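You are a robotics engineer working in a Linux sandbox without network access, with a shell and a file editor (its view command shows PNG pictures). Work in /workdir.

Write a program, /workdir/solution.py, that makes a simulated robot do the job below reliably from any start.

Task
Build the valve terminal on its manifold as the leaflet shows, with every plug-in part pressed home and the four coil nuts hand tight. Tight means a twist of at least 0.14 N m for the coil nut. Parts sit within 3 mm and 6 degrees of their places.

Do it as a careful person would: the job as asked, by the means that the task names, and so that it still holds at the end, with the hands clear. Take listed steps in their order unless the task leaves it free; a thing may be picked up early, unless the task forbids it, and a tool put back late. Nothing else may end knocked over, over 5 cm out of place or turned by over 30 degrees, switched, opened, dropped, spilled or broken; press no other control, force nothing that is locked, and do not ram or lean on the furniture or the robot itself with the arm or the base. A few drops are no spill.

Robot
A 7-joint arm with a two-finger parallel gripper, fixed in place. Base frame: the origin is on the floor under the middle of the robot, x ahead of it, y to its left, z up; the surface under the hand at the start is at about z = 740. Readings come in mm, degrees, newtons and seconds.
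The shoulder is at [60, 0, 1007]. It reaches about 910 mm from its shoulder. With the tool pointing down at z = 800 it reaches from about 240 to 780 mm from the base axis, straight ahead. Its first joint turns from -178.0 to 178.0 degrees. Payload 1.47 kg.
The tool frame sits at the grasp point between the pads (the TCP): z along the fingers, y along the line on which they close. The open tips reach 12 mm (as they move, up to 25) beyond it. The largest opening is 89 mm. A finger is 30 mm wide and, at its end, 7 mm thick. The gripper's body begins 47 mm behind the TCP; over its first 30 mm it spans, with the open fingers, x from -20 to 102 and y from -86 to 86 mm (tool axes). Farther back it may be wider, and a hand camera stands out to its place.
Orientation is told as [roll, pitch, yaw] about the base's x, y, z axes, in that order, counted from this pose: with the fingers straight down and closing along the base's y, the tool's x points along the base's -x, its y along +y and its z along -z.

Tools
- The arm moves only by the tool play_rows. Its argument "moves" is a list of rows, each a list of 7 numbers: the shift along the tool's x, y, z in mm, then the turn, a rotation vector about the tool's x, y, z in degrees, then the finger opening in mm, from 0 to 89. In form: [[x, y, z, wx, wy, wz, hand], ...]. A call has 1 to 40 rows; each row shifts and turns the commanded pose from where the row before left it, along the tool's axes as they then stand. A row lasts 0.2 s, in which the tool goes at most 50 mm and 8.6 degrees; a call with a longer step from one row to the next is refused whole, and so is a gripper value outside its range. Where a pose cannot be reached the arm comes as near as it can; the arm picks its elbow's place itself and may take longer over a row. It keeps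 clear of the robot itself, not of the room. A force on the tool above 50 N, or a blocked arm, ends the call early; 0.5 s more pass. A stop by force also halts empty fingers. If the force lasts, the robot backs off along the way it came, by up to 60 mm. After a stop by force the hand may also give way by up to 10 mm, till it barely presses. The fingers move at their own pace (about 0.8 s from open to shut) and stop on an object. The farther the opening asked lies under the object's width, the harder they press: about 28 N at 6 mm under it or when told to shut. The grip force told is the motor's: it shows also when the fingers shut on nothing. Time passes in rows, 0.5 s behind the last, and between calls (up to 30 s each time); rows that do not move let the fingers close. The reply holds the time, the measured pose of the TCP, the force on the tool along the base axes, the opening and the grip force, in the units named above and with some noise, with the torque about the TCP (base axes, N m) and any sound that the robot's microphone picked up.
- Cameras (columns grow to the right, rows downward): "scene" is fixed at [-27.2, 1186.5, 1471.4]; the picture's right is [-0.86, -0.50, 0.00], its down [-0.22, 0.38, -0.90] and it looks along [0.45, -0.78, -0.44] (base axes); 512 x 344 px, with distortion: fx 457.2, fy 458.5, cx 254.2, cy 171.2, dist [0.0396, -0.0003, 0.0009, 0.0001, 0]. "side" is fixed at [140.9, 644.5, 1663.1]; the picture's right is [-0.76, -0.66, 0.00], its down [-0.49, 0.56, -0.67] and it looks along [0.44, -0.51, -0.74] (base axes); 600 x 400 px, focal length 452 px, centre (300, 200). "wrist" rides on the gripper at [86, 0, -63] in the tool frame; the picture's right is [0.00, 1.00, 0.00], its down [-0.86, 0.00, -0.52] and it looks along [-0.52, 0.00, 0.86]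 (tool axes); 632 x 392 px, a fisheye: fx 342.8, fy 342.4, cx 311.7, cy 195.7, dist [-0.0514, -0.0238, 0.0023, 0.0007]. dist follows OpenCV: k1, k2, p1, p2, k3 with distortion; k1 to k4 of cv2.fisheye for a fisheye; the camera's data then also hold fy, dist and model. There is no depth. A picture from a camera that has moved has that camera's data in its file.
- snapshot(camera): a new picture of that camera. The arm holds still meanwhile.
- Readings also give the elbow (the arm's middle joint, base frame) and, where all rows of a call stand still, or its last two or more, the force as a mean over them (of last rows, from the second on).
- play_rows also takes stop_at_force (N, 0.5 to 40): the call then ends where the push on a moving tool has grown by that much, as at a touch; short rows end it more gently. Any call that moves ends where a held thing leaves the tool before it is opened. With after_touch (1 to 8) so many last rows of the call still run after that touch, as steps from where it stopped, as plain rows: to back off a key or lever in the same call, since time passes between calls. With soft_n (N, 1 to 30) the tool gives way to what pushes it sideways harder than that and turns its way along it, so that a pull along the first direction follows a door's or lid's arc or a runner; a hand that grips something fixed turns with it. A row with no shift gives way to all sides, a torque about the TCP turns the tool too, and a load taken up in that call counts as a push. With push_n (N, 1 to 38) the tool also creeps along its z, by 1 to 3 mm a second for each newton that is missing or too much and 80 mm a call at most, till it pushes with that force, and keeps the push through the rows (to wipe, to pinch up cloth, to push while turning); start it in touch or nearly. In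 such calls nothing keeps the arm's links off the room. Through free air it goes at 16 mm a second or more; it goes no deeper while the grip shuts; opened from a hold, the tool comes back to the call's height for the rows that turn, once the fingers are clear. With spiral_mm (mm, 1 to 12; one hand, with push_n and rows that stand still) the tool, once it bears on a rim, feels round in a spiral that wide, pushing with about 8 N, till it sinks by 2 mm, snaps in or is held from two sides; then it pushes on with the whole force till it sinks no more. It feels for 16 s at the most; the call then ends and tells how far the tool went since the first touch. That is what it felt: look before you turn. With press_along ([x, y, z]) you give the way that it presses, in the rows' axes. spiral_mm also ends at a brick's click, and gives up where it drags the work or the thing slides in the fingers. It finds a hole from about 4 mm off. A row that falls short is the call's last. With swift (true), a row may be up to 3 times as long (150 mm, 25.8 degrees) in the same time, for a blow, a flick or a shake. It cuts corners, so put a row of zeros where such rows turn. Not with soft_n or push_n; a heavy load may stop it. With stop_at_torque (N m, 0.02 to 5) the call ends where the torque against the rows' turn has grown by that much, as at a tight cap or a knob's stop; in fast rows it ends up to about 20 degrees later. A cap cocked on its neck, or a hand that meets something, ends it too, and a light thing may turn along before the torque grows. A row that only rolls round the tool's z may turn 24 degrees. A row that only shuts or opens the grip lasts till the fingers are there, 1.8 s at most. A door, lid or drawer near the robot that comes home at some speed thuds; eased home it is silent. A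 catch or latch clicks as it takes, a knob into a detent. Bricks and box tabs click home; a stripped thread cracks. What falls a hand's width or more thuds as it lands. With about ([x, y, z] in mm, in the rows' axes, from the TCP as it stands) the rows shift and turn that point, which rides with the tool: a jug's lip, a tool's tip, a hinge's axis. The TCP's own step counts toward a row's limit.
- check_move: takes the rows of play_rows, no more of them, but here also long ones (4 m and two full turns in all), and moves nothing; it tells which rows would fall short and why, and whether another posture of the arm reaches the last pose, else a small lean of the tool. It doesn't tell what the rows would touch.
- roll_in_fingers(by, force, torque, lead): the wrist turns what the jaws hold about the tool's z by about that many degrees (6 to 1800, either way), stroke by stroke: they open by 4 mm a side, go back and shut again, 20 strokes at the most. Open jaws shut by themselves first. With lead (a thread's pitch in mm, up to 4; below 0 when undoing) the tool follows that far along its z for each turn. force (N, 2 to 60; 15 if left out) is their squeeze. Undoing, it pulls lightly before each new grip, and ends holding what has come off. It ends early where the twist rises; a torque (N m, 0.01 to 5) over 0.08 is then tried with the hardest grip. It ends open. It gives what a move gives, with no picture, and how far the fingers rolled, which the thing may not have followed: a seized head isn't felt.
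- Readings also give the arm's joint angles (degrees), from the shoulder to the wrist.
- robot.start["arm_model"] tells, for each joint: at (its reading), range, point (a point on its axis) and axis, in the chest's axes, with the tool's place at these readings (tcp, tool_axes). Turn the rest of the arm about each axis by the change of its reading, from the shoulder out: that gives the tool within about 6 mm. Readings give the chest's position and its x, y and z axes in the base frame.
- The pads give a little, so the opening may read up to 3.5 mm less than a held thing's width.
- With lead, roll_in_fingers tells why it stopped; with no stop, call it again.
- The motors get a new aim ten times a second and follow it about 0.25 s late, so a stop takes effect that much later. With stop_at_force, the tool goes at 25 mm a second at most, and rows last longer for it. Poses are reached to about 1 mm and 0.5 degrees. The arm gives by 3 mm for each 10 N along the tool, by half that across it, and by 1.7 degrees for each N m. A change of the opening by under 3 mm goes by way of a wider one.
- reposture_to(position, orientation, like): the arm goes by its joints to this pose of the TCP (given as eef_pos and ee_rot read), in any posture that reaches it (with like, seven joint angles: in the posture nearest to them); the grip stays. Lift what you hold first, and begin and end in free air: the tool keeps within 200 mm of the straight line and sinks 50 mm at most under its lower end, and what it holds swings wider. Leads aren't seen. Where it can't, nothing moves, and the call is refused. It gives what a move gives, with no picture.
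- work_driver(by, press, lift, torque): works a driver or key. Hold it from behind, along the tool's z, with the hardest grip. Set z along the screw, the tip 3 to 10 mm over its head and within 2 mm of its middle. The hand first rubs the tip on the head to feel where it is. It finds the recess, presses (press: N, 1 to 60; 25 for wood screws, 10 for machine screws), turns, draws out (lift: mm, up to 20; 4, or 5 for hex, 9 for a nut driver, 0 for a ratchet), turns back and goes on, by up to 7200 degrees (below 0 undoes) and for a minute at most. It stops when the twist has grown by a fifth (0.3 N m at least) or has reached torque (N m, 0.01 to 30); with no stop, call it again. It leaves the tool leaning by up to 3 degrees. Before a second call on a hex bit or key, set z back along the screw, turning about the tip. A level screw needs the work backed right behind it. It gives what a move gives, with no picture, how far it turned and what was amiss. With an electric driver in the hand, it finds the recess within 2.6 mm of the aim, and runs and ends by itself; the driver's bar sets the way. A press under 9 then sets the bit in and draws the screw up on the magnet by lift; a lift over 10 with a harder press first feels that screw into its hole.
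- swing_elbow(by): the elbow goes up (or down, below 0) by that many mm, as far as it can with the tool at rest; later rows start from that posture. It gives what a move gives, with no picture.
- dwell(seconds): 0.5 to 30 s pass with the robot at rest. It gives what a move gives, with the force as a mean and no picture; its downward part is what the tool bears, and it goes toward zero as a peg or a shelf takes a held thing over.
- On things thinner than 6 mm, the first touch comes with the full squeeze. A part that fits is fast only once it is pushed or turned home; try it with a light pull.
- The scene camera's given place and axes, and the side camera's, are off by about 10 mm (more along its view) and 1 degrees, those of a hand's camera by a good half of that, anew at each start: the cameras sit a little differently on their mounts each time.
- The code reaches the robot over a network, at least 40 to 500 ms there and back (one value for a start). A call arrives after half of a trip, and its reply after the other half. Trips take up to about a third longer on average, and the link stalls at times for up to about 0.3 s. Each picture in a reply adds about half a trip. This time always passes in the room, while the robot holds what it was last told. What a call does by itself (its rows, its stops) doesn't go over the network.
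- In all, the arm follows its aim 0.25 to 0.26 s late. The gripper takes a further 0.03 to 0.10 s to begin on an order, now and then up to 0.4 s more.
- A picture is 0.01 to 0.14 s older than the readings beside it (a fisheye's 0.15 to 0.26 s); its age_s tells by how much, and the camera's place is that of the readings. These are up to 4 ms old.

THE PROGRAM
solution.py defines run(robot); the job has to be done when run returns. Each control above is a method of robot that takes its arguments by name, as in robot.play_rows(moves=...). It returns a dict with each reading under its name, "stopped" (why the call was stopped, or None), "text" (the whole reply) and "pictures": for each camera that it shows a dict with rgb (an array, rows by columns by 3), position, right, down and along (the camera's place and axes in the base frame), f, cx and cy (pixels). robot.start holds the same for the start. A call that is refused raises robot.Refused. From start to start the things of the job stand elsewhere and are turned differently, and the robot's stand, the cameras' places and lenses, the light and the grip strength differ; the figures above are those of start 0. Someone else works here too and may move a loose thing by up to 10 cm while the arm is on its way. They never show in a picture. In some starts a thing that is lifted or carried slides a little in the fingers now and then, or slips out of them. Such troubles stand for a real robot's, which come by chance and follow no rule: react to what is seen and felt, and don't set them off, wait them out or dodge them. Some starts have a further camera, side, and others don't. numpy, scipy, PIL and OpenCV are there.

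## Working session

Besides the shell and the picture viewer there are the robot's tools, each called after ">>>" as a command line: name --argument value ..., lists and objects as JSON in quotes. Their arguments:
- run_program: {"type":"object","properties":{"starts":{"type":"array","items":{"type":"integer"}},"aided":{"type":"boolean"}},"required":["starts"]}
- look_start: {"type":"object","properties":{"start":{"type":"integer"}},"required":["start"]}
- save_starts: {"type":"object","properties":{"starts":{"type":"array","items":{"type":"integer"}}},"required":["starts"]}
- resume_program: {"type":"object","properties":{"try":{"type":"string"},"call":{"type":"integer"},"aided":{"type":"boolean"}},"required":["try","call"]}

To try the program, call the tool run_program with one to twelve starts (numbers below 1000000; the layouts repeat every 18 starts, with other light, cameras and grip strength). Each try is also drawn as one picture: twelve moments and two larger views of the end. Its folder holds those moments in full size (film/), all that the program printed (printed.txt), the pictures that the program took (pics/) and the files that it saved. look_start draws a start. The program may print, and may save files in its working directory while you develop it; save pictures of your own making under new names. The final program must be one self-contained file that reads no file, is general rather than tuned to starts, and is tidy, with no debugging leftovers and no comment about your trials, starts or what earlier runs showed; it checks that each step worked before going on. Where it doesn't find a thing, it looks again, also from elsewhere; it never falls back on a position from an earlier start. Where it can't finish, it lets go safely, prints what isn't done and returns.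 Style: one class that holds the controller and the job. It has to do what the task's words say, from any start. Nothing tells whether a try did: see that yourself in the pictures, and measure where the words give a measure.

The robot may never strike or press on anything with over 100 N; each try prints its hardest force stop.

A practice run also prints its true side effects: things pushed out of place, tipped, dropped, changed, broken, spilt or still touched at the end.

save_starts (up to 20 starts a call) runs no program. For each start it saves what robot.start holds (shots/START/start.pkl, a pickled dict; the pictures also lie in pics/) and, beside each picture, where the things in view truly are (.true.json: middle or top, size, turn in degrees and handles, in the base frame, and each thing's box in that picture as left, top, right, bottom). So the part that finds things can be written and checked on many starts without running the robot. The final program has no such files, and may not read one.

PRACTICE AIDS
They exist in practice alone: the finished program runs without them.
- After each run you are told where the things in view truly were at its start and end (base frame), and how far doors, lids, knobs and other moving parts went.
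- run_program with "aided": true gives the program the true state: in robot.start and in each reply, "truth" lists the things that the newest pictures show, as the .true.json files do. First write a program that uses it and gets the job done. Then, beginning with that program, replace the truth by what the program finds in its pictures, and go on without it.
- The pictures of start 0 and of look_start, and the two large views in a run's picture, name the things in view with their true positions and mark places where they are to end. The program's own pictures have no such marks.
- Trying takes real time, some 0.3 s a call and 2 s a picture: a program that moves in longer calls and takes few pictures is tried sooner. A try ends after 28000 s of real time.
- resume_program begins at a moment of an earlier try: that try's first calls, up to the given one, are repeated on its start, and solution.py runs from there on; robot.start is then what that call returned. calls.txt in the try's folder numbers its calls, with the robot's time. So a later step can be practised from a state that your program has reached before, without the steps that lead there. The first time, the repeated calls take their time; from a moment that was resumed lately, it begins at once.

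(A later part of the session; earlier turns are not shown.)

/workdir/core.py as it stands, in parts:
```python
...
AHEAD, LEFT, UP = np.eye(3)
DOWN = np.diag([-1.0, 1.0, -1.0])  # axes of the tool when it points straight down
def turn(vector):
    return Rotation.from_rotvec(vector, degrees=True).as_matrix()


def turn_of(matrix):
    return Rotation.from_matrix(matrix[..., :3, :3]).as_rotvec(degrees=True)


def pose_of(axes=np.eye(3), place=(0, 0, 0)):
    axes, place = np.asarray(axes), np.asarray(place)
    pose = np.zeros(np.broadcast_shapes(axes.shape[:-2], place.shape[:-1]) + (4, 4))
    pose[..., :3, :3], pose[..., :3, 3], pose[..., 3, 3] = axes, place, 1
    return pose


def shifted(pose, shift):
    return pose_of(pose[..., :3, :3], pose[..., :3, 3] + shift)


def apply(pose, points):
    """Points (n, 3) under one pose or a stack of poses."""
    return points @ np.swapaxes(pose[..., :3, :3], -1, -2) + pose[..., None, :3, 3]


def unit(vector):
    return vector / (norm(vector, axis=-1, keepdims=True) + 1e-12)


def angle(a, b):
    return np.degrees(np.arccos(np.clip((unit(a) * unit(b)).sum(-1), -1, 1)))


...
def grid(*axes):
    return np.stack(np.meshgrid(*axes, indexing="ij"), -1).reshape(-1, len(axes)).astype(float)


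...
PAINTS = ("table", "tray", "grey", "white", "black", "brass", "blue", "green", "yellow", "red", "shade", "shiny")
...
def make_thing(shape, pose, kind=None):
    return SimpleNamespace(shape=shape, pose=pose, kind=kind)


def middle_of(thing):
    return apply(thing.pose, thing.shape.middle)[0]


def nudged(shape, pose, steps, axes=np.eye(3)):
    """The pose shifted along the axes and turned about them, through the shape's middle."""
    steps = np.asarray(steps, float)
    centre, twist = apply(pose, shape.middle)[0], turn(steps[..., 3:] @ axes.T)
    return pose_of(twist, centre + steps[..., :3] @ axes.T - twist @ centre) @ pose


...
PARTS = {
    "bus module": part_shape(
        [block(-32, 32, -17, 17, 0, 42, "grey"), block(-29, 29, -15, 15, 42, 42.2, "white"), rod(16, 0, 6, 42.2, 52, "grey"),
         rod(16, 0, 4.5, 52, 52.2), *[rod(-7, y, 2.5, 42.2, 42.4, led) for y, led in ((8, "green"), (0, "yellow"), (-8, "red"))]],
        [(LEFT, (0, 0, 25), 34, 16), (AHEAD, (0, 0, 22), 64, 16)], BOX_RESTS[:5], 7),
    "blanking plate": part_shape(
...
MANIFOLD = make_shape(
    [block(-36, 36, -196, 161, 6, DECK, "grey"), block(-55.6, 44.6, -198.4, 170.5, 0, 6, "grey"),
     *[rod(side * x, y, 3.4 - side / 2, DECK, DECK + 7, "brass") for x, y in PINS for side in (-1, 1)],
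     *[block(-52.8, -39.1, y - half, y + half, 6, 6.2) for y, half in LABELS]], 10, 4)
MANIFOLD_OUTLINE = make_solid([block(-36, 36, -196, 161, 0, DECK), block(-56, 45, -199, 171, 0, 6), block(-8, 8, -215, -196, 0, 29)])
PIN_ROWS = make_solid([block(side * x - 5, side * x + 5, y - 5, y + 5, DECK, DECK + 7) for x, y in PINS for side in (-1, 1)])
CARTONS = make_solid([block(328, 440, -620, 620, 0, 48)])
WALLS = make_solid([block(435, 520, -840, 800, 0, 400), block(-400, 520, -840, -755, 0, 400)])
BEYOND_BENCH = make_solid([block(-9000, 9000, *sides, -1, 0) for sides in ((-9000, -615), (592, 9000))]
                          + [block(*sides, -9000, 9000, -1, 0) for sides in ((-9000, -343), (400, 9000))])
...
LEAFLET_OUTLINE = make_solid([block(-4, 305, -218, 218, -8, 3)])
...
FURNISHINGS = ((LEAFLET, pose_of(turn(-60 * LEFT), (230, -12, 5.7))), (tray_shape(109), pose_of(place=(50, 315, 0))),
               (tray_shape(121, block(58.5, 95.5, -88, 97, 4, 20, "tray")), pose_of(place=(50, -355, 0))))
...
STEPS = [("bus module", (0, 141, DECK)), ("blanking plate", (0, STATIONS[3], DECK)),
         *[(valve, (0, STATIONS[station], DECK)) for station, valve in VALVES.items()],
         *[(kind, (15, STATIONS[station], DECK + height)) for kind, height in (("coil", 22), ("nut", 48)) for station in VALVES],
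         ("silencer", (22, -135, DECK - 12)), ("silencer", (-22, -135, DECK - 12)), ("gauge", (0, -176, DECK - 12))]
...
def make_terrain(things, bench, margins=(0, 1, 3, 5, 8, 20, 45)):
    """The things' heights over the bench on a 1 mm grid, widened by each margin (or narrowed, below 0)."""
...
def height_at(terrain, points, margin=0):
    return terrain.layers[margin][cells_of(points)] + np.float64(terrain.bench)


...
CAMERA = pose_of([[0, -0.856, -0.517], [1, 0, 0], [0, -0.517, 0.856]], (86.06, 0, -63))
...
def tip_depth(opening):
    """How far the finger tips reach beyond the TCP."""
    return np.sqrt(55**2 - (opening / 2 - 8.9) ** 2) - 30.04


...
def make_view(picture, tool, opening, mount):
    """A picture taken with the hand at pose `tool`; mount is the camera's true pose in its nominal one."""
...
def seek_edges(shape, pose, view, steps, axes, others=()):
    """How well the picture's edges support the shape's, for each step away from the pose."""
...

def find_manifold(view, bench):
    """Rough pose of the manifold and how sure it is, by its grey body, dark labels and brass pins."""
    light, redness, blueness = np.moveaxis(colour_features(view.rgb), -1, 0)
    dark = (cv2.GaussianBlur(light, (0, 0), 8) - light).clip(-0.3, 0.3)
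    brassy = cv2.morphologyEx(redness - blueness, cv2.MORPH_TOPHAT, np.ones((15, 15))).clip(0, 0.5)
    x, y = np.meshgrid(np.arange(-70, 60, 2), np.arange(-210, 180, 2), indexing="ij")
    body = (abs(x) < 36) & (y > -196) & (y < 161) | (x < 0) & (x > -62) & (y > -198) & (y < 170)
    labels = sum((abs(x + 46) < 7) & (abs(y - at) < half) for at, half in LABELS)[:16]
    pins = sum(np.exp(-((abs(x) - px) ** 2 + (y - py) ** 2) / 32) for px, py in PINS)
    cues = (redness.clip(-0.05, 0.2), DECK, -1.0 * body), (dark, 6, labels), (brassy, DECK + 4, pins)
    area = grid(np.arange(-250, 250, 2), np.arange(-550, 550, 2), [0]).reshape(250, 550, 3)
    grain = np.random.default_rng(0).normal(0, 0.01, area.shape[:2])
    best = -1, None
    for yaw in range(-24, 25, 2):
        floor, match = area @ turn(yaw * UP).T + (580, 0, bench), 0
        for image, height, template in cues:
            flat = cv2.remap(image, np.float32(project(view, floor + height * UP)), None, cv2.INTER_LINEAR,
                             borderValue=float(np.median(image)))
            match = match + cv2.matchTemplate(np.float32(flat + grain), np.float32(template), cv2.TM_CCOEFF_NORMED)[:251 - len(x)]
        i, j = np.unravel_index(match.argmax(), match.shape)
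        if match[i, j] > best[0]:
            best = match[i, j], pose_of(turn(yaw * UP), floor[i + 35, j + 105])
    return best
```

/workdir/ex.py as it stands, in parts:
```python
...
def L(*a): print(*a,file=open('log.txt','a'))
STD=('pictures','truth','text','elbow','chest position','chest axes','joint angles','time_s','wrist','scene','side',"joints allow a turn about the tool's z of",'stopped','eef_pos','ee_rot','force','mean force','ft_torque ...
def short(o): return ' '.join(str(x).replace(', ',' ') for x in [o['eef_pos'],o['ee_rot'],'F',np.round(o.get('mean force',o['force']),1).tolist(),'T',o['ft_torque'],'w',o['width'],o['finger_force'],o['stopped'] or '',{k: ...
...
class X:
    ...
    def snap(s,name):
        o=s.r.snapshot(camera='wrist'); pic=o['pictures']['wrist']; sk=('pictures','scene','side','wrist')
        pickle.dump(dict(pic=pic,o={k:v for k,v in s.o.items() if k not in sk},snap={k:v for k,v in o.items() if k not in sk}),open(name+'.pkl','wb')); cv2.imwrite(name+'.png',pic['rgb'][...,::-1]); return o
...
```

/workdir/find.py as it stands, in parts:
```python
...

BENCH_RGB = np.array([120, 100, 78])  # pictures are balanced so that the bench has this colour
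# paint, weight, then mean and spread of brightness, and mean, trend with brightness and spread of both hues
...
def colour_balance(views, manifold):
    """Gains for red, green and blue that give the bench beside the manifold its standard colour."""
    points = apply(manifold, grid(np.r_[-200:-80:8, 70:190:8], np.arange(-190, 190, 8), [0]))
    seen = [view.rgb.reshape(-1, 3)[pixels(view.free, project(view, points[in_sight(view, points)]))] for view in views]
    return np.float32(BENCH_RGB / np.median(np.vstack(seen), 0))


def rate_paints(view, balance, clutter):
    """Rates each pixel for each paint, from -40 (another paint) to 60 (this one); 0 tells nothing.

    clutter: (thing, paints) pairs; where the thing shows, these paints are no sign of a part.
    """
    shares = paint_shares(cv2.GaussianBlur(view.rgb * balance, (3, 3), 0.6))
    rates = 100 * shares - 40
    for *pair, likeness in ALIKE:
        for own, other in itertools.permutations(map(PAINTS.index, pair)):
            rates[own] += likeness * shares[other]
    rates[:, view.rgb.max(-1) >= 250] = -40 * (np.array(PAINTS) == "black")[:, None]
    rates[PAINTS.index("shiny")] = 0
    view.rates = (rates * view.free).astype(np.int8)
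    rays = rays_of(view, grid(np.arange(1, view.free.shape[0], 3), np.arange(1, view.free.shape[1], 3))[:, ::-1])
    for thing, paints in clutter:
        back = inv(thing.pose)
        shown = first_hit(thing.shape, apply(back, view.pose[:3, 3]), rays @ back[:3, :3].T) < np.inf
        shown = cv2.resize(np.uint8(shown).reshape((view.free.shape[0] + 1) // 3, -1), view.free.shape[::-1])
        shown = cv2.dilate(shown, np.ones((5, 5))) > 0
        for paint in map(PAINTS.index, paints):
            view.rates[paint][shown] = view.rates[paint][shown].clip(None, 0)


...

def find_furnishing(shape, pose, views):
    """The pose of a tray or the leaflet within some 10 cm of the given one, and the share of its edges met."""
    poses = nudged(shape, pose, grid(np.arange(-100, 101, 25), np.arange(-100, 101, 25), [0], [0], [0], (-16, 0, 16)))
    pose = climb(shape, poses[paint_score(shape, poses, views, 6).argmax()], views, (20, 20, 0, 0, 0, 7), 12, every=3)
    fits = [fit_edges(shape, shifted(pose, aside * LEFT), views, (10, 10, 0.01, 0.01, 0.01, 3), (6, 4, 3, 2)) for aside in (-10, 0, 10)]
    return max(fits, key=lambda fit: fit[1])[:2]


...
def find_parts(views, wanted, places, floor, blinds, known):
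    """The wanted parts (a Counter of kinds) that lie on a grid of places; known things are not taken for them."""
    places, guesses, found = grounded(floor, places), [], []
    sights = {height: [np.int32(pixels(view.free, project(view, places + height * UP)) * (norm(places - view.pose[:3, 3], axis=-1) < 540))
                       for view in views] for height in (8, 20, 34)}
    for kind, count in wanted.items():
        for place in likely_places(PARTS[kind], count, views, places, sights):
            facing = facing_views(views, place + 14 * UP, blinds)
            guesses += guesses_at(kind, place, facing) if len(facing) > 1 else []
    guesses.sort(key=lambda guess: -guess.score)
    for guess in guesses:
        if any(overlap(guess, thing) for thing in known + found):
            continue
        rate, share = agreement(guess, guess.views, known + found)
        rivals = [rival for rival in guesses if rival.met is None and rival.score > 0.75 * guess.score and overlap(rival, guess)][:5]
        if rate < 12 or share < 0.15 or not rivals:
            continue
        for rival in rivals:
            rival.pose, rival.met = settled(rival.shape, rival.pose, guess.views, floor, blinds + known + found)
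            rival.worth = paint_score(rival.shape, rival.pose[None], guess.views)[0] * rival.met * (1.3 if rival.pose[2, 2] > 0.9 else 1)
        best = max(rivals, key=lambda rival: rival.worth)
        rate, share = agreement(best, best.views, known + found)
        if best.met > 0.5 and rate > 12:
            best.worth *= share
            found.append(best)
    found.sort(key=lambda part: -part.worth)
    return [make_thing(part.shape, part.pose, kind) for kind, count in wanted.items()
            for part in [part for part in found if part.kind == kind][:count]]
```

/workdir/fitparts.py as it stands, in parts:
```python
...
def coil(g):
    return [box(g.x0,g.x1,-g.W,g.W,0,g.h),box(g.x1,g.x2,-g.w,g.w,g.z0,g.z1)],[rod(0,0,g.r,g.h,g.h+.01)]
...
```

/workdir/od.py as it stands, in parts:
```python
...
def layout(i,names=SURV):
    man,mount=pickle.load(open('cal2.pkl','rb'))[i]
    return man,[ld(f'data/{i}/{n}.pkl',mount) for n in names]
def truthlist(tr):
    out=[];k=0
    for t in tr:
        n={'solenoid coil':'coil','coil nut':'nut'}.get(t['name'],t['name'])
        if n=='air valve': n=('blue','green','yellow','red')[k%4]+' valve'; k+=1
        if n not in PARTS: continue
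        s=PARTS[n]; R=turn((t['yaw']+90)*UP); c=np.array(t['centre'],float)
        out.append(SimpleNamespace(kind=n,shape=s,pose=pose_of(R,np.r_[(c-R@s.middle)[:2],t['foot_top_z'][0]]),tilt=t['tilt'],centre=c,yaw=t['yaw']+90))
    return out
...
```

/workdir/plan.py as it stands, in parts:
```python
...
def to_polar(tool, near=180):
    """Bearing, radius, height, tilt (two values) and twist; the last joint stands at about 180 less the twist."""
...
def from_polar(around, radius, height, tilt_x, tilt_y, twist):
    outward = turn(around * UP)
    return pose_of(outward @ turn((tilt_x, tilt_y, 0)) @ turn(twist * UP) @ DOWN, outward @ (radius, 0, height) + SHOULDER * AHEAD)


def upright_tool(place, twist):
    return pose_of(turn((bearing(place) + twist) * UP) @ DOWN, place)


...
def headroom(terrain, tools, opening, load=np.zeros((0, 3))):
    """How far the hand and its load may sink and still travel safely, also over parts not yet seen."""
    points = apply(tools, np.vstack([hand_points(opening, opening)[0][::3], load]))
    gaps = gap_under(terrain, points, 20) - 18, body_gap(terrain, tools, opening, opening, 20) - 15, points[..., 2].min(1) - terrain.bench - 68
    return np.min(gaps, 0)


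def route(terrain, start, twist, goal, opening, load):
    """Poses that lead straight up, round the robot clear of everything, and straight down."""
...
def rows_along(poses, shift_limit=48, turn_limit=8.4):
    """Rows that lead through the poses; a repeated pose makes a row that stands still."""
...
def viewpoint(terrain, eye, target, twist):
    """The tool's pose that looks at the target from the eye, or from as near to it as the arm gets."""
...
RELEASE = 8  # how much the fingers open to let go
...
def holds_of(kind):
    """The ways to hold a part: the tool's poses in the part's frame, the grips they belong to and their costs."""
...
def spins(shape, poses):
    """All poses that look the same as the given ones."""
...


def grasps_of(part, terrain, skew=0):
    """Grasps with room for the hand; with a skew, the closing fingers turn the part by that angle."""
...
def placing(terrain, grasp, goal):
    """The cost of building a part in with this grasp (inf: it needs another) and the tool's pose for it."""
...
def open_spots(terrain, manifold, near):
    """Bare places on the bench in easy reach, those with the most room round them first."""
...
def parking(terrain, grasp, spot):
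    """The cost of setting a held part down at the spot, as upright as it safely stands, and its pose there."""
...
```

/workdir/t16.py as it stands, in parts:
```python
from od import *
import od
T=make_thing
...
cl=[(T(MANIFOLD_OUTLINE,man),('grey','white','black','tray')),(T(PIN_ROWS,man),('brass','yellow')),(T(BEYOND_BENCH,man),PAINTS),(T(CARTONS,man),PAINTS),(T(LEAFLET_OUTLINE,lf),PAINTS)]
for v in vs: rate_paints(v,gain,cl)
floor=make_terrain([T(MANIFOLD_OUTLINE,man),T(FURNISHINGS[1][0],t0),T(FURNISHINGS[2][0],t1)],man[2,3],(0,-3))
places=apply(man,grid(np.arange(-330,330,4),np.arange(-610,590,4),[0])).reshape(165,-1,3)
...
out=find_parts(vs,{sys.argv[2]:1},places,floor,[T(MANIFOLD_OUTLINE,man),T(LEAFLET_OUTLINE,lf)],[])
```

```bash
cd /workdir && export OMP_NUM_THREADS=1 && sed -i 's/        if best.met > 0.5 and rate > 12:/        if best.met + rate \/ 200 > 0.58 and rate > 12:/' find.py && python3 t15.py 0 && cat > job.py <<'E'


# ---------------------------------------------------------------- the job

STILL = np.zeros(6)
TIGHT = 0.19  # N m; the task asks for 0.14


class ValveTerminal:
    """Controls the arm and does the job.  A step that fails raises RuntimeError and is tried again."""

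    def __init__(self, robot):
        self.robot, self.opening, self.mount, self.balance = robot, 89, np.eye(4), None
        self.manifold, self.furnishings, self.loose, self.built = None, [], [], []
        self.held, self.sounds, self.surveys, self.unsure = None, "", 0, True
        self.steps = list(STEPS)
        self.read(robot.start)
        self.aim = self.tool

    # ------------------------------------------------------------ moving

    def read(self, reply):
        self.reply = reply
        self.tool = pose_of(Rotation.from_euler("xyz", reply["ee_rot"], degrees=True).as_matrix() @ DOWN, reply["eef_pos"])
        self.twist = to_polar(self.tool, 180 - reply["joint angles"][6])[5]
        self.sounds += str(reply.get("heard", ""))

    def play(self, rows, **options):
        """Plays rows of shifts and turns; tells whether something stopped them."""
        for first in range(0, len(rows), 40):
            batch = rows[first:first + 40]
            self.read(self.robot.play_rows(moves=[[*map(float, row), float(self.opening)] for row in batch], **options))
            for row in batch:
                self.aim = self.aim @ pose_of(turn(row[3:]), row[:3])
            lag = inv(self.aim) @ self.tool
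            if self.reply["stopped"] or norm(lag[:3, 3]) > 3 or norm(turn_of(lag)) > 2:
                self.aim = self.tool
            if self.held and self.reply["width"] < self.held.width / 2:
                self.held, self.unsure = None, True
                raise RuntimeError("it slipped out of the fingers")
            if self.reply["stopped"]:
                return True
        return False

    def move(self, *poses, step=48, **options):
        return self.play(rows_along([self.aim, *poses], step) + [STILL], **options)

    def rise(self, height):
        self.move(shifted(self.aim, height * UP))

    def set_fingers(self, opening):
        self.opening = opening
        self.play([STILL] * 2)

    def settle_at(self, pose):
        """Corrects the aim till the tool stands at the pose."""
        for _ in range(4):
            error, twist = (pose - self.tool)[:3, 3], turn_of(pose @ inv(self.tool))
            if norm(error[:2]) < 0.35 and abs(error[2]) < 0.8 and norm(twist) < 0.45:
                break
            self.move(pose_of(turn(twist) @ self.aim[:3, :3], self.aim[:3, 3] + error))

    def push_down(self, force, rows=8, **options):
        down = [float(value) for value in -self.aim[2, :3]]
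        self.play([STILL] * rows, push_n=force, press_along=down, **options)

    def terrain(self, without=None):
        fixed = [make_thing(shape, self.manifold) for shape in (MANIFOLD_OUTLINE, PIN_ROWS, CARTONS, WALLS)]
        return make_terrain([thing for thing in fixed + self.furnishings + self.built + self.loose if thing is not without], self.manifold[2, 3])

    def route_to(self, goal, terrain):
        load = apply(inv(self.held.hold), self.held.part.shape.corners) if self.held else np.zeros((0, 3))
        return route(terrain, self.aim, self.twist, goal, self.held.width if self.held else self.opening, load)

    def reaches(self, poses):
        rows = rows_along(poses, np.inf, np.inf)
        return "would fall short" not in self.robot.check_move(moves=[[*map(float, row), float(self.opening)] for row in rows])

    def travel(self, goal, terrain):
        poses = self.route_to(goal, terrain)
        if not self.reaches(poses):
            raise RuntimeError("the arm does not get there")
        if self.move(*poses[1:], goal) or norm((self.tool - goal)[:3, 3]) > 8:
            raise RuntimeError("the arm was stopped on its way")

    def hover(self, tool, terrain, opening, back):
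        """The tool's pose drawn back along the fingers, and raised if that is too low to travel."""
        tool = shifted(tool, -back * tool[:3, 2])
        return shifted(tool, max(0, -headroom(terrain, tool[None], opening)[0]) * UP)

    # ------------------------------------------------------------ looking

    def look(self):
        picture = self.robot.snapshot(camera="wrist")["pictures"]["wrist"]
        return make_view(picture, self.tool, self.reply["width"], self.mount)

    def looks(self, shots):
        """Pictures from those of the (eye, target, twist) shots that the arm reaches."""
        terrain, views = self.terrain(), []
        if self.opening < 89:
            self.move(self.hover(self.aim, terrain, 89, 0))
            self.set_fingers(89)
        for shot in shots:
            poses = self.route_to(viewpoint(terrain, *shot), terrain)
            if self.reaches(poses):
                if self.move(*poses[1:], poses[-1]):
                    raise RuntimeError("the arm was stopped on its way")
                views.append(self.look())
        return views

    def ring(self, target, twists, distance):
        """Shots of the target from several sides, each with the fingers pointing down."""
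        sights = [(upright_tool(target, twist) @ CAMERA)[:3, 2] for twist in twists]
        return [(target - distance * sight, target, twist) for sight, twist in zip(sights, twists)]

    def rate(self, views):
        """Rates the views' pixels for the paints of loose things."""
        clutter = [(make_thing(MANIFOLD_OUTLINE, self.manifold), ("grey", "white", "black", "tray")),
                   (make_thing(PIN_ROWS, self.manifold), ("brass", "yellow"))]
        clutter += [(thing, {prism[3] for prism in thing.shape.prisms}) for thing in self.built]
        for view in views:
            rate_paints(view, self.balance, clutter)

    def find_manifold(self):
        """Finds the manifold, and on it calibrates the hand camera's mount and colours."""
        bench = 740
        view = make_view(self.robot.start["pictures"]["wrist"], self.tool, self.reply["width"], self.mount)
        sure, pose = find_manifold(view, bench)
        for around in (0, 25, -25, 0):
            if sure < 1:
                place = from_polar(around, 330, bench + 330, 0, 0, 0)[:3, 3]
                self.robot.reposture_to(position=place.tolist(), orientation=[0, 0, around])
                self.read(self.robot.dwell(seconds=0.5))
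                self.aim = self.tool
                sure, pose = max((sure, pose), find_manifold(self.look(), bench), key=lambda found: found[0])
        self.manifold = pose
        self.furnishings = [make_thing(shape, pose @ start) for shape, start in FURNISHINGS]
        near, far = apply(pose, np.array([(0, 60, 30), (0, -80, 30)]))
        shots = self.ring(near, (30, 90, 170), 190) + self.ring(far, (190, 270, 330), 190)
        close = self.looks(shots if self.twist < 180 else shots[::-1])
        views = close + self.looks(self.survey_shots())
        pose, _, mount = fit_edges(MANIFOLD, pose, views, (50, 50, 0.01, 0.01, 0.01, 5), (25, 20, 16, 12, 9, 6, 4), mount=np.eye(4))
        self.manifold, met, self.mount = fit_edges(MANIFOLD, pose, views, (50, 50, 5, 0.01, 0.01, 5), (3, 3, 2, 2, 2), mount=mount)
        if met < 0.6:
            raise RuntimeError("the manifold was not found")
        self.balance = colour_balance(close, self.manifold)
        self.survey(views)

    def survey_shots(self):
        """Two passes along the bench; each survey looks from slightly different places."""
        spots = np.linspace(-480, 480, 7) + (0, -50, 50)[self.surveys % 3]
        height = (300, 270)[self.surveys % 2]
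        passes = [[(*apply(self.manifold, np.array([(eye, y, height), (target, y * 1.03, 0)])), twist) for y in ys]
                  for eye, target, twist, ys in ((-150, -70, 90, spots), (100, 110, 270, spots[::-1]))]
        return passes[0] + passes[1] if self.twist < 180 else (passes[0] + passes[1])[::-1]

    def survey(self, views=None):
        """Finds the trays, the leaflet and all loose parts anew."""
        if views is None:
            ends = apply(self.manifold, np.array([(0, 90, 30), (0, -110, 30)]))
            views = self.looks(self.survey_shots() + [shot for end in ends for shot in self.ring(end, (90, 180, 270), 220)])
        self.surveys += 1
        self.rate(views)
        for thing in self.furnishings:
            thing.pose, met = find_furnishing(thing.shape, thing.pose, views)
        self.loose = []
        self.search(views, apply(self.manifold, grid(np.arange(-330, 330, 4), np.arange(-610, 590, 4), [0])).reshape(165, -1, 3))
        self.unsure = False

    def look_round(self, place):
        """Finds anew the loose parts round a place, from close by."""
        views = self.looks(self.ring(place, (60, 130, 230, 300) if self.twist < 180 else (300, 230, 130, 60), 230))
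        self.rate(views)
        self.loose = [part for part in self.loose if abs(middle_of(part) - place)[:2].max() > 70]
        self.search(views, place + grid(np.arange(-140, 141, 4), np.arange(-140, 141, 4), [0]).reshape(71, -1, 3))
        self.unsure = bool(self.missing())

    def missing(self):
        return Counter(kind for kind, _ in self.steps) - Counter(part.kind for part in self.loose)

    def search(self, views, places):
        outline, leaflet = make_thing(MANIFOLD_OUTLINE, self.manifold), make_thing(LEAFLET_OUTLINE, self.furnishings[0].pose)
        for view in views:
            mask_paints(view, [(thing, PAINTS) for thing in (leaflet, make_thing(CARTONS, self.manifold), make_thing(BEYOND_BENCH, self.manifold))])
        floor = make_terrain([outline] + self.furnishings[1:] + self.built, self.manifold[2, 3], (0, -3))
        self.loose += find_parts(views, self.missing(), places, floor, [outline, leaflet], self.built + self.loose)

    def others(self, thing):
        return [other for other in [make_thing(MANIFOLD_OUTLINE, self.manifold)] + self.built + self.loose if other is not thing]

    def confirm(self, part):
        """Whether a picture shows the part where it is believed to lie; if so its pose is refined."""
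        view, others = self.look(), self.others(part)
        steps = grid(np.arange(-4, 5), np.arange(-4, 5), [0], [0], [0], np.arange(-6, 7, 2))
        support = seek_edges(part.shape, part.pose, view, steps, np.eye(3), others) - 0.004 * norm(steps, axis=1)
        start = nudged(part.shape, part.pose, steps[support.argmax()])
        pose, met, _ = fit_edges(part.shape, start, [view], (2, 2, 0.01, 0.01, 0.01, 3), (4, 3, 3), others)
        self.rate([view])
        rate, _ = agreement(make_thing(part.shape, pose), [view])
        if met + rate / 200 < 0.5 or rate < 0:
            return False
        part.pose = pose
        return True

    def look_in_hand(self):
        """Measures how the part sits between the fingers, where it may have slid or turned."""
        view, shape, axes = self.look(), self.held.part.shape, self.tool[:3, :3]
        pose = self.tool @ inv(self.held.hold)
        steps = grid(np.arange(-10, 11), [0], np.arange(-6, 17), [0], np.arange(-25, 26, 2.5), [0])
        support = seek_edges(shape, pose, view, steps, axes) - 0.02 * np.sqrt(norm(steps * (1, 0, 1, 0, 0.4, 0), axis=1))
        start = nudged(shape, pose, steps[support.argmax()], axes)
        pose, met, _ = fit_edges(shape, start, [view], (0.3, 0.1, 0.3, 0.1, 1, 0.1), (5, 4, 3), axes=axes)
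        if met > 0.35:
            self.held.hold = inv(pose) @ self.tool
        return met > 0.35

    def inspect(self, thing):
        """How high a built part stands over its place and how far it is turned; inf if it is not seen there."""
        terrain = self.terrain()
        if self.opening < 89:
            self.move(self.hover(self.aim, terrain, 89, 0))
            self.set_fingers(89)
        view, = self.looks(self.ring(middle_of(thing), [np.clip(self.twist, 40, 320)], 165)) or [self.look()]
        steps = grid([0], [0], np.arange(-2, 14, 0.5), [0], [0], [0] if thing.shape.round else np.arange(-12, 13, 1.5))
        support = seek_edges(thing.shape, thing.pose, view, steps, np.eye(3), self.others(thing))
        start = nudged(thing.shape, thing.pose, steps[support.argmax()])
        pose, met, _ = fit_edges(thing.shape, start, [view], (0.1, 0.1, 1, 0.1, 0.1, 2), (3, 3), self.others(thing))
        return (pose[2, 3] - thing.pose[2, 3], turn_of(pose @ inv(thing.pose))[2]) if met > 0.35 else (np.inf, 0)

    # ------------------------------------------------------------ handling parts

    def plan_grasps(self, parts, goal):
        """Grasps of any of the parts, best first; it counts against one if it needs a regrasp for the goal."""
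        for skews in ((0,), (12, -12, 24, -24, 36, -36)):
            grasps = []
            for part in parts:
                terrain = self.terrain(part)
                for grasp in (grasp for skew in skews if not (skew and part.shape.round) for grasp in grasps_of(part, terrain, skew)):
                    grasp.cost += 0 if goal is None else min(placing(terrain, grasp, goal)[0], 3)
                    grasps.append(grasp)
            if grasps:
                break
        return sorted(grasps, key=lambda grasp: grasp.cost)

    def reachable_grasp(self, grasps):
        """The first of the grasps that the arm reaches, with the poses that lead over it."""
        terrain, refused = self.terrain(), []
        for grasp in grasps:
            if len(refused) < 12 and all(norm(turn_of(inv(grasp.tool) @ tool)) > 12 for tool in refused):
                self.opening = max(grasp.opening, 50)
                poses = self.route_to(self.hover(grasp.tool, terrain, self.opening, 70), terrain)
                if self.reaches(poses + [shifted(grasp.tool, 50 * UP), grasp.tool]):
                    return grasp, poses
                refused.append(grasp.tool)
        raise RuntimeError("the arm reaches no grasp")

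    def pick(self, grasps):
        """Looks at a part once more from close by, grasps it and lifts it."""
        grasp, poses = self.reachable_grasp(grasps)
        part, before = grasp.part, grasp.part.pose
        if self.move(*poses[1:], poses[-1]):
            raise RuntimeError("the arm was stopped on its way")
        if not self.confirm(part):
            self.look_round(middle_of(part))
            raise RuntimeError("it is not where it was")
        moved = middle_of(part) - apply(before, part.shape.middle)[0]
        tool = shifted(grasp.tool, moved) if part.shape.round and abs(before[2, 2]) > 0.9 else part.pose @ inv(before) @ grasp.tool
        approach = unit(UP - tool[:3, 1] * tool[2, 1])
        self.opening = grasp.opening
        over = shifted(tool, 20 * approach + (max(self.aim[2, 3] - tool[2, 3], 60) - 20) * UP)
        self.move(over)
        self.settle_at(over)
        self.move(shifted(tool, 20 * approach), tool, stop_at_force=6)
        if norm((self.tool - tool)[:3, 3]) < 3.5:
            self.set_fingers(0)
        if not -4.5 < self.reply["width"] - grasp.width < 2.5:
            self.set_fingers(grasp.opening)
            self.rise(80)
            self.look_round(middle_of(part))
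            raise RuntimeError("the fingers did not close on it")
        error = inv(tool) @ self.tool
        grasp.hold = grasp.hold @ pose_of(turn(turn_of(error) * LEFT), error[:3, 3] * (1, 0, 1))
        self.loose = [other for other in self.loose if other is not part]
        self.held = grasp
        self.move(shifted(self.aim, 15 * UP), step=6)

    def release(self):
        width, self.held = self.held.width, None
        self.set_fingers(min(width + RELEASE, 89))

    def park(self):
        """Sets the held part down on a bare place."""
        terrain, part = self.terrain(), self.held.part
        for spot in open_spots(terrain, self.manifold, self.tool[:3, 3])[:200:20]:
            cost, pose = parking(terrain, self.held, spot)
            if np.isfinite(cost) and self.reaches(self.route_to(shifted(pose @ self.held.hold, 70 * UP), terrain)):
                break
        self.travel(shifted(pose @ self.held.hold, 70 * UP), terrain)
        self.look_in_hand()
        tool = pose @ self.held.hold
        self.move(shifted(tool, 50 * UP))
        self.settle_at(shifted(tool, 50 * UP))
        if not self.move(shifted(tool, 4 * UP), stop_at_force=3):
            self.move(shifted(tool, -4 * UP), step=1, stop_at_force=1.5)
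        self.loose.append(make_thing(part.shape, pose, part.kind))
        self.release()
        self.rise(70)

    def bring_over(self, goal):
        """Takes the held part to just over where it enters; gives the tool's pose at home, or None if it needs a regrasp."""
        terrain, entry = self.terrain(), self.held.part.shape.entry
        over = shifted(goal, 5 * UP) if self.held.part.kind == "nut" else goal
        for first in (True, False):
            cost, tool = placing(terrain, self.held, over)
            if not np.isfinite(cost):
                return None
            if self.held.part.kind == "nut":
                tool = min(spins(PARTS["nut"], over) @ self.held.hold, key=lambda tool: abs(to_polar(tool)[5] - 340))
            tool = shifted(tool, (goal - over)[:3, 3])
            if first:
                self.travel(shifted(tool, (entry + 45) * UP), terrain)
                if not self.look_in_hand():
                    return None
                seen = tool
        if self.held.part.shape.round:
            tool = min(spins(self.held.part.shape, goal) @ self.held.hold, key=lambda tool: norm(turn_of(tool @ inv(seen))))
        self.move(shifted(tool, (entry + 45) * UP))
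        self.move(shifted(tool, (entry + 8) * UP), stop_at_force=3)
        self.settle_at(shifted(tool, (entry + 2.5) * UP))
        return tool

    def plug_in(self, tool):
        """Feels the held part onto its pins or into its port and presses it home; tells whether it snapped in."""
        entry, is_coil, self.sounds = self.held.part.shape.entry, self.held.part.kind == "coil", ""
        self.push_down(8 if is_coil else 12, 12 if is_coil else 8, spiral_mm=4)
        if "snap" not in self.sounds:
            self.push_down(8 if is_coil else 13, soft_n=2)
        if "snap" not in self.sounds and self.tool[2, 3] - tool[2, 3] > max(entry - 4, 2.5):
            self.rise(40)
            raise RuntimeError("it did not go in")
        self.release()
        self.rise(60)
        return "snap" in self.sounds

    def press(self, thing):
        """Presses a built part home with the closed finger tips."""
        terrain, skin = self.terrain(), apply(thing.pose, thing.shape.skin)
        top = skin[skin[:, 2] > skin[:, 2].max() - 1].mean(0)
        top[2] = height_at(terrain, top, 5)
        tool = pose_of(self.manifold[:3, :3] @ turn(180 * UP) @ DOWN, top + tip_depth(0) * UP)
        self.opening = 0
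        self.travel(shifted(tool, 35 * UP), terrain)
        self.move(shifted(tool, 2 * UP), stop_at_force=3)
        self.push_down(16)
        self.rise(50)

    def roll(self, degrees, step, axis=UP, **options):
        count = int(abs(degrees) / step) + 1
        return self.play([np.r_[0, 0, 0, axis * degrees / count]] * count + [STILL] * 2, **options)

    def start_nut(self):
        """Gives the held nut its first turn, about its own axis; it has caught the thread if it sinks."""
        nut = inv(self.held.hold)
        self.push_down(3, 6)
        height = self.tool[2, 3]
        self.roll(320, 8.3, -nut[:3, 2], about=nut[:3, 3].tolist(), push_n=3, press_along=(-nut[:3, 2]).tolist(), stop_at_torque=0.1)
        if height - self.tool[2, 3] < 0.4:
            self.rise(40)
            raise RuntimeError("it did not catch the thread")
        self.held = None

    def regrip_nut(self, goal, twist, opening):
        """Takes a new hold of a nut on its thread, with the finger tips well above the coil."""
        self.set_fingers(34)
        tool = upright_tool(goal[:3, 3] + (6 + tip_depth(22)) * UP, twist)
        self.rise(4)
        self.roll(self.twist - twist, 23)
        self.move(tool)
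        self.settle_at(tool)
        self.set_fingers(opening)
        if abs(self.reply["width"] - 21) > 3:
            raise RuntimeError("the nut is not on its thread")

    def tighten(self, goal):
        """Runs a started nut down with a light grip, then tightens it slowly with a firm one."""
        for _ in range(12):
            self.regrip_nut(goal, 345, 18)
            if self.roll(330, 23, push_n=3, stop_at_torque=0.07):
                self.regrip_nut(goal, 200, 0)
                idle = self.reply["ft_torque"][2]
                self.roll(50, 1.4, stop_at_torque=TIGHT)
                if abs(self.reply["ft_torque"][2] - idle) > 0.16:
                    self.set_fingers(34)
                    return self.rise(60)
        raise RuntimeError("the nut does not get tight")

    # ------------------------------------------------------------ the steps

    def fetch(self, kind, goal):
        """Picks up a part of this kind, after looking for it if need be."""
        for _ in range(3):
            if self.unsure or not any(part.kind == kind for part in self.loose):
                self.survey()
        parts = [part for part in self.loose if part.kind == kind]
        if not parts:
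            raise RuntimeError("it was not found")
        self.pick(self.plan_grasps(parts, shifted(goal, 5 * UP) if kind == "nut" else goal))

    def build_in(self, kind, goal):
        """One try at a step; tells whether the part is now in its place."""
        if not self.held:
            self.fetch(kind, goal)
        tool = self.bring_over(goal)
        if tool is None:
            self.park()
            return False
        thing = make_thing(PARTS[kind], goal, kind)
        if kind == "nut":
            self.start_nut()
            self.tighten(goal)
            snapped = True
        else:
            snapped = self.plug_in(tool) or kind == "coil"
        self.built.append(thing)
        if not snapped:
            self.press(thing)
        height, yaw = self.inspect(thing)
        if height > 2.5:
            self.built.pop()
            self.look_round(middle_of(thing))
            raise RuntimeError("it does not sit in its place")
        return True

    def build(self):
        self.find_manifold()
        while self.steps:
            kind, place = self.steps[0]
            for _ in range(10):
                try:
                    if self.build_in(kind, self.manifold @ pose_of(place=place)):
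                        break
                except (RuntimeError, self.robot.Refused) as trouble:
                    print(f"{kind}: {trouble}")
            else:
                raise RuntimeError(f"the {kind} could not be built in")
            self.steps.pop(0)

    def run(self):
        try:
            self.build()
        except (RuntimeError, self.robot.Refused) as trouble:
            print(f"Stopped, as {trouble}. Not done: {', '.join(kind for kind, _ in self.steps)}.")
        self.rise(60)


def run(robot):
    ValveTerminal(robot).run()
E
python3 - <<'E'
s=open('find.py').read()
s=s.replace('''    view.rates = (rates * view.free).astype(np.int8)
    rays''','''    view.rates = (rates * view.free).astype(np.int8)


def mask_paints(view, clutter):
    """clutter: (thing, paints) pairs; where the thing shows, these paints are no sign of a loose part."""
    rays''')
s=s.replace('''def rate_paints(view, balance, clutter):
    """Rates each pixel for each paint, from -40 (another paint) to 60 (this one); 0 tells nothing.

    clutter: (thing, paints) pairs; where the thing shows, these paints are no sign of a part.
    """''','''def rate_paints(view, balance):
    """Rates each pixel for each paint, from -40 (another paint) to 60 (this one); 0 tells nothing."""''')
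open('find.py','w').write(s)
s=open('job.py').read()
s=s.replace('''            rate_paints(view, self.balance, clutter)
''','''            rate_paints(view, self.balance)
            mask_paints(view, clutter)
''')
open('job.py','w').write(s)
for f in ('t15.py','t16.py'):
    s=open(f).read().replace('rate_paints(v,gain,cl)','rate_paints(v,gain); mask_paints(v,cl)'); open(f,'w').write(s)
E
cat > hooks.py <<'E'


# ================= dev hooks (not in the final file)
import time as _t, pickle as _p, resource as _r, traceback as _tb
np.set_printoptions(suppress=True, precision=1, linewidth=250)
_F = open('log.txt', 'w', buffering=1); _S = SimpleNamespace(depth=0, t=0, n=0, calls=0, job=None, truth=None, view=None)
def L(*a): print(f'{_S.calls:4d} {_S.t:6.0f}', ' ' * _S.depth, *a, file=_F)
_STD = ('pictures','truth','text','elbow','chest position','chest axes','joint angles','time_s','wrist','scene','side',"joints allow a turn about the tool's z of",'stopped','eef_pos','ee_rot','force','mean force','ft_torque','width','finger_force','arm_model')
class _Proxy:
    def __init__(s, r): s.r = r; s.start = r.start; s.Refused = r.Refused
    def __getattr__(s, name):
        def f(**k):
            _S.calls += 1; o = getattr(s.r, name)(**k); _S.t = o.get('time_s', _S.t)
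            if 'truth' in o: _S.truth = o['truth']
            if name == 'check_move':
                if 'would fall short' in o: L('. check', o['text'][:230].replace('\n', ' '))
            elif name != 'snapshot':
                opt = {a: (np.round(b, 2).tolist() if a != 'moves' else len(b)) for a, b in k.items() if a not in ('press_along', 'about')}
                L('.', opt, o['eef_pos'], o['ee_rot'], 'F', o.get('mean force', o['force']), 'Tz', o['ft_torque'][2], 'w', o['width'], o['finger_force'], ('STOP ' + str(o['stopped'])[:90]) if o['stopped'] else '', {a: b for a, b in o.items() if a not in _STD} or '')
            return o
        return f
def _true(kind, place):
    name = {'coil': 'solenoid coil', 'nut': 'coil nut'}.get(kind, 'air valve' if 'valve' in kind else kind)
    c = [t for t in _S.truth or [] if t['name'] == name]
    return min(c, key=lambda t: norm(np.array(t['centre']) - place)) if c else None
def _err(kind, pose):
    c = apply(pose, PARTS[kind].middle)[0]; t = _true(kind, c)
    if not t: return ''
    return f"ERR {c - t['centre']} yaw {0 if PARTS[kind].round else (np.degrees(np.arctan2(pose[1, 0], pose[0, 0])) - t['yaw'] - 90 + 180) % 360 - 180:.1f} tilt {angle(pose[:3, 2], UP):.0f}/{t['tilt']}"
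def _wrap(name, before=None, after=None):
    f = getattr(ValveTerminal, name)
    def g(self, *a, **k):
        L('>', name, before(self, *a, **k) if before else ''); _S.depth += 1; c = _t.process_time(); _S.where = getattr(_S, 'where', []) + [name]
        try: r = f(self, *a, **k)
        except Exception as e: L('!!', name, repr(e)); raise
        finally: _S.depth -= 1; _S.where.pop()
        if after: L('<', name, after(self, r, *a, **k), f'cpu {_t.process_time() - c:.1f}')
        return r
    setattr(ValveTerminal, name, g)
def _rel(j, p): return apply(inv(j.manifold), p)[0].round()
def _state(j):
    c = lambda ts: [(t.kind, t.pose) for t in ts]
    return dict(manifold=j.manifold, mount=j.mount, balance=j.balance, furn=[t.pose for t in j.furnishings], loose=c(j.loose), built=c(j.built), steps=j.steps,
                held=j.held and (j.held.part.kind, j.held.hold, j.held.width, j.held.most_lean), opening=j.opening, calls=_S.calls)
_look = ValveTerminal.look
def _l(self):
    v = _look(self); _S.n += 1; _S.view = v
    d = {k: x for k, x in vars(v).items() if k not in ('rgb', 'free')}; d.update(png=cv2.imencode('.png', v.rgb)[1].tobytes(), truth=_S.truth, where=list(_S.where), state=_state(self), subject=getattr(_S, 'subject', None))
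    _p.dump(d, open(f'v{_S.n:03d}.pkl', 'wb')); L('picture', _S.n); return v
ValveTerminal.look = _l
_fit = fit_edges
def fit_edges(shape, pose, views, *a, **k):
    r = _fit(shape, pose, views, *a, **k); _S.met = r[1]
    if _S.where[-1] in ('find_manifold',): L('met', round(r[1], 2), r[0][:3, 3], r[2][:3, 3])
    return r
_ag = agreement
def agreement(*a):
    _S.ag = _ag(*a); return _S.ag
_ff = find_furnishing
def find_furnishing(*a):
    r = _ff(*a); L('furnishing', _rel(_S.job, r[0][:3, 3]), round(r[1], 2)); return r
def _subj(j, t): _S.subject = (t.kind, t.pose); _S.pose = t.pose; return f'{t.kind} {_rel(j, middle_of(t))}'
def _h0(j): _S.hold = j.held.hold; return ''
def _h1(j, r):
    d = inv(j.held.hold) @ _S.hold; mid = j.held.part.shape.middle
    return f"{r} met {_S.met:.2f} moved {(apply(inv(j.held.hold), mid) - apply(inv(_S.hold), mid))[0]} pitch {turn_of(d)[1]:.1f} new {_err(j.held.part.kind, j.tool @ inv(j.held.hold))} old {_err(j.held.part.kind, j.tool @ inv(_S.hold))}"
_found = lambda j, r, *a: f"{len(j.loose)} missing {dict(j.missing())} " + '; '.join(f'{p.kind} {_rel(j, middle_of(p))} {_err(p.kind, p.pose)}' for p in j.loose if _true(p.kind, middle_of(p)) and norm(_true(p.kind, middle_of(p))['centre'] - middle_of(p)) > 2.5)
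_wrap('find_manifold'); _wrap('survey', None, _found); _wrap('look_round', lambda j, p: _rel(j, p), _found)
_wrap('confirm', _subj, lambda j, r, p: f'{r} met {_S.met:.2f} rate {_S.ag[0]:.0f} moved {(p.pose - _S.pose)[:3, 3]} {_err(p.kind, p.pose)}')
_wrap('look_in_hand', _h0, _h1); _wrap('inspect', _subj, lambda j, r, t: f'{np.round(r, 1)} met {_S.met:.2f} {_err(t.kind, t.pose)}')
_wrap('plan_grasps', None, lambda j, r, *a: len(r))
_wrap('reachable_grasp', None, lambda j, r, *a: f'{r[0].part.kind} {_rel(j, middle_of(r[0].part))} cost {r[0].cost:.1f} lean {angle(r[0].hold[:3, 2], -UP):.0f} tilt {angle(r[0].tool[:3, 2], -UP):.0f} twist {to_polar(r[0].tool)[5]:.0f} w {r[0].width}/{r[0].opening} hold {r[0].hold[:3, 3]}')
_wrap('build_in', lambda j, k, g: f'{k} ========')
_wrap('plug_in', lambda j, t: f'home z {t[2, 3]:.1f} off {(j.tool - t)[:3, 3]}', lambda j, r, t: r)
for _n in ('pick', 'park', 'bring_over', 'press', 'start_nut', 'tighten', 'drag', 'align_coil', 'recover', 'finish'):
    if hasattr(ValveTerminal, _n): _wrap(_n)
def run(robot):
    _S.where = ['run']; j = _S.job = ValveTerminal(_Proxy(robot))
    try:
        RESUME(j) if 'RESUME' in globals() else j.run()
    except Exception: L(_tb.format_exc()); print(_tb.format_exc()[-500:])
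    print('time', round(_S.t), 'cpu', round(_t.process_time()), 'MB', _r.getrusage(0).ru_maxrss // 1024, 'pics', _S.n)
E
cat > build.sh <<'E'
#!/bin/sh
# build.sh dev [extra files] | final
cd /workdir
if [ "$1" = final ]; then cat core.py find.py plan.py job.py > solution.py; else shift; cat core.py find.py plan.py job.py hooks.py "$@" > solution.py; fi
python3 -m py_compile solution.py
E
chmod +x build.sh && ./build.sh dev
cat > t17.py <<'E'
from od import *
import sys
T=make_thing
exec(open('job.py').read())
t=time.time(); [holds_of(k) for k in PARTS]; print('holds',time.time()-t,{k:np.bincount(holds_of(k)[1]).tolist() for k in PARTS})
for i in map(int,sys.argv[1:]):
    man,_=layout(i,[]); gain,fs=pickle.load(open('fix.pkl','rb'))[i]
    j=ValveTerminal.__new__(ValveTerminal); j.manifold=man; j.furnishings=[T(s,p) for (s,_),p in zip(FURNISHINGS,fs)]; j.built=[]
    j.loose=[T(PARTS[k],p,k) for k,p in pickle.load(open(f'v/found{i}.pkl','rb'))]; out=[]; t=time.time()
    for k,place in STEPS:
        goal=man@pose_of(place=place); g2=shifted(goal,5*UP) if k=='nut' else goal; msg=''
        for n in range(5):
            c=[p for p in j.loose if p.kind==k]
            if not c: break
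            gs=j.plan_grasps(c,g2)
            if not gs: msg+=' NONE'; break
            g=gs[0]; j.loose=[q for q in j.loose if q is not g.part]; ter=j.terrain(); cost=placing(ter,g,g2)[0]
            if g.cost>2 or msg: msg+=f' c{g.cost:.1f} l{angle(g.hold[:3,2],-UP):.0f} t{angle(g.tool[:3,2],-UP):.0f} w{g.width}/{g.opening}'
            if np.isfinite(cost): break
            cost,pose=parking(ter,g,open_spots(ter,man,g.tool[:3,3])[0]); j.loose.append(T(g.part.shape,pose,k)); msg+=f' P{cost:.1f}/{angle(pose[:3,2],UP):.0f}'
        j.built.append(T(PARTS[k],goal,k))
        if msg: out.append(k[:6]+msg)
    print(i,round(time.time()-t),'; '.join(out))
E
(python3 t17.py 0 1 2 3 4 5 6 7 8 > a.txt 2>&1 &  python3 t17.py 9 10 11 12 13 14 15 16 17 > b.txt 2>&1; wait); cat a.txt; tail -n +2 b.txt
```

```text
0 17 3 5  bus module[ 3.  1. -3.] y1 t0/6
holds 0.8513884544372559 {'bus module': [6142, 4944], 'blanking plate': [4688, 3428], 'blue valve': [5098, 3180, 794], 'green valve': [5098, 3180, 794], 'yellow valve': [5098, 3180, 794], 'red valve': [5098, 3180, 794], 'coil': [3628, 3586], 'nut': [1692], 'gauge': [1730], 'silencer': [1856]}
0 17 red va c7.7 l30 t30 w64/82 P0.3/0 c0.8 l0 t0 w64/82; coil c7.7 l30 t30 w37/55 P0.3/0 c1.1 l0 t0 w24/42; coil c9.4 l53 t53 w24/42 P0.9/0 c1.3 l0 t0 w24/42; gauge c8.8 l97 t13 w40/58 P3.6/59 c1.5 l15 t44 w40/58
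1 17 yellow c8.7 l38 t38 w9/27 P0.5/0 c0.4 l0 t0 w22/40; silenc c8.3 l90 t0 w16/34 P4.5/90 c8.2 l90 t0 w16/34 P4.5/90 c8.2 l90 t0 w16/34 P4.5/90 c8.2 l90 t0 w16/34 P4.5/90 c8.2 l90 t0 w16/34 P4.5/90
2 17 bus mo c6.8 l30 t30 w34/52 P0.3/0 c0.2 l0 t0 w34/52; yellow c7.9 l38 t38 w22/40 P0.5/0 c0.4 l0 t0 w22/40; coil c6.8 l23 t22 w37/55 P0.2/0 c0.6 l0 t0 w24/42
3 16 yellow c7.4 l23 t23 w64/82 P0.2/0 c0.4 l0 t0 w22/40; coil c6.9 l30 t30 w24/42 P0.3/0 c0.7 l0 t0 w24/42; nut c7.4 l30 t30 w22/40 P0.3/0 c0.3 l0 t0 w22/40
4 15 coil c2.3 l15 t15 w24/42; coil c2.3 l0 t17 w24/34; nut c7.4 l30 t30 w22/40 P0.3/0 c0.3 l0 t0 w22/40; nut c8.0 l38 t37 w22/40 P0.5/0 c0.3 l0 t0 w22/40
5 19 yellow c9.1 l38 t38 w9/27 P0.5/0 c0.4 l0 t0 w22/40; coil c10.7 l38 t38 w24/55 P0.7/0 c0.6 l0 t0 w24/42; nut NONE
6 17 bus mo c7.6 l23 t22 w64/74 P0.2/0 c0.2 l0 t0 w34/52; yellow c7.8 l38 t37 w22/40 P0.5/0 c0.4 l0 t0 w22/40; coil c6.7 l23 t23 w37/55 P0.2/0 c1.5 l0 t0 w24/42
7 17 green  c4.4 l15 t15 w22/40 P0.1/0 c0.8 l0 t0 w64/82; yellow c7.4 l30 t30 w64/82 P0.3/0 c0.4 l0 t0 w22/40; nut c2.5 l0 t0 w22/27
8 15 green  c6.9 l30 t30 w22/40 P0.3/0 c0.8 l0 t0 w64/82; nut c6.6 l15 t15 w22/40 P0.1/0 c0.3 l0 t0 w22/40; silenc c3.4 l38 t38 w16/26
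9 15 green  c12.3 l53 t53 w64/85 P0.9/0 c0.8 l0 t0 w64/82; yellow c9.4 l53 t53 w22/40 P0.9/0 c0.6 l0 t0 w22/40; coil c7.3 l30 t30 w24/42 P0.3/0 c0.7 l0 t0 w24/42
10 16 red va c3.4 l15 t15 w22/40
11 15 coil c8.2 l38 t38 w37/55 P0.5/0 c0.6 l0 t0 w24/42; gauge c4.8 l53 t38 w40/58
12 16 nut c6.6 l23 t22 w22/40 P0.2/0 c0.3 l0 t0 w22/40; nut c7.2 l30 t30 w22/40 P0.3/0 c0.3 l0 t0 w22/40; silenc c8.8 l97 t7 w16/34 P4.5/90 c8.2 l90 t0 w16/34 P4.5/90 c8.2 l90 t0 w16/34 P4.5/90 c8.2 l90 t0 w16/34 P4.5/90 c8.2 l90 t0 w16/34 P4.5/90; gauge c10.9 l127 t52 w40/58 Pinf/90 c3.2 l45 t45 w40/58
13 15 blanki c7.6 l23 t23 w64/82 P0.2/0 c0.5 l0 t0 w22/40
14 16 blanki c3.3 l15 t15 w22/40; blue v c3.4 l0 t0 w22/40 P0.0/0 c0.8 l0 t0 w64/82; coil c7.1 l30 t30 w24/42 P0.3/0 c1.2 l0 t0 w24/42; nut c7.3 l30 t30 w22/40 P0.3/0 c0.3 l0 t0 w22/40
15 13 bus mo c7.3 l30 t30 w64/82 P0.3/0 c0.2 l0 t0 w34/52; blanki c2.5 l15 t15 w22/40; coil c2.2 l8 t8 w24/42
16 15 green  c2.3 l15 t15 w22/40
17 18 bus mo c10.2 l38 t38 w64/82 P0.5/0 c0.2 l0 t0 w34/52; yellow c7.0 l23 t23 w22/40 P0.2/0 c0.6 l0 t0 w22/40; coil c7.5 l30 t30 w37/55 P0.3/0 c1.2 l0 t0 w24/42
```

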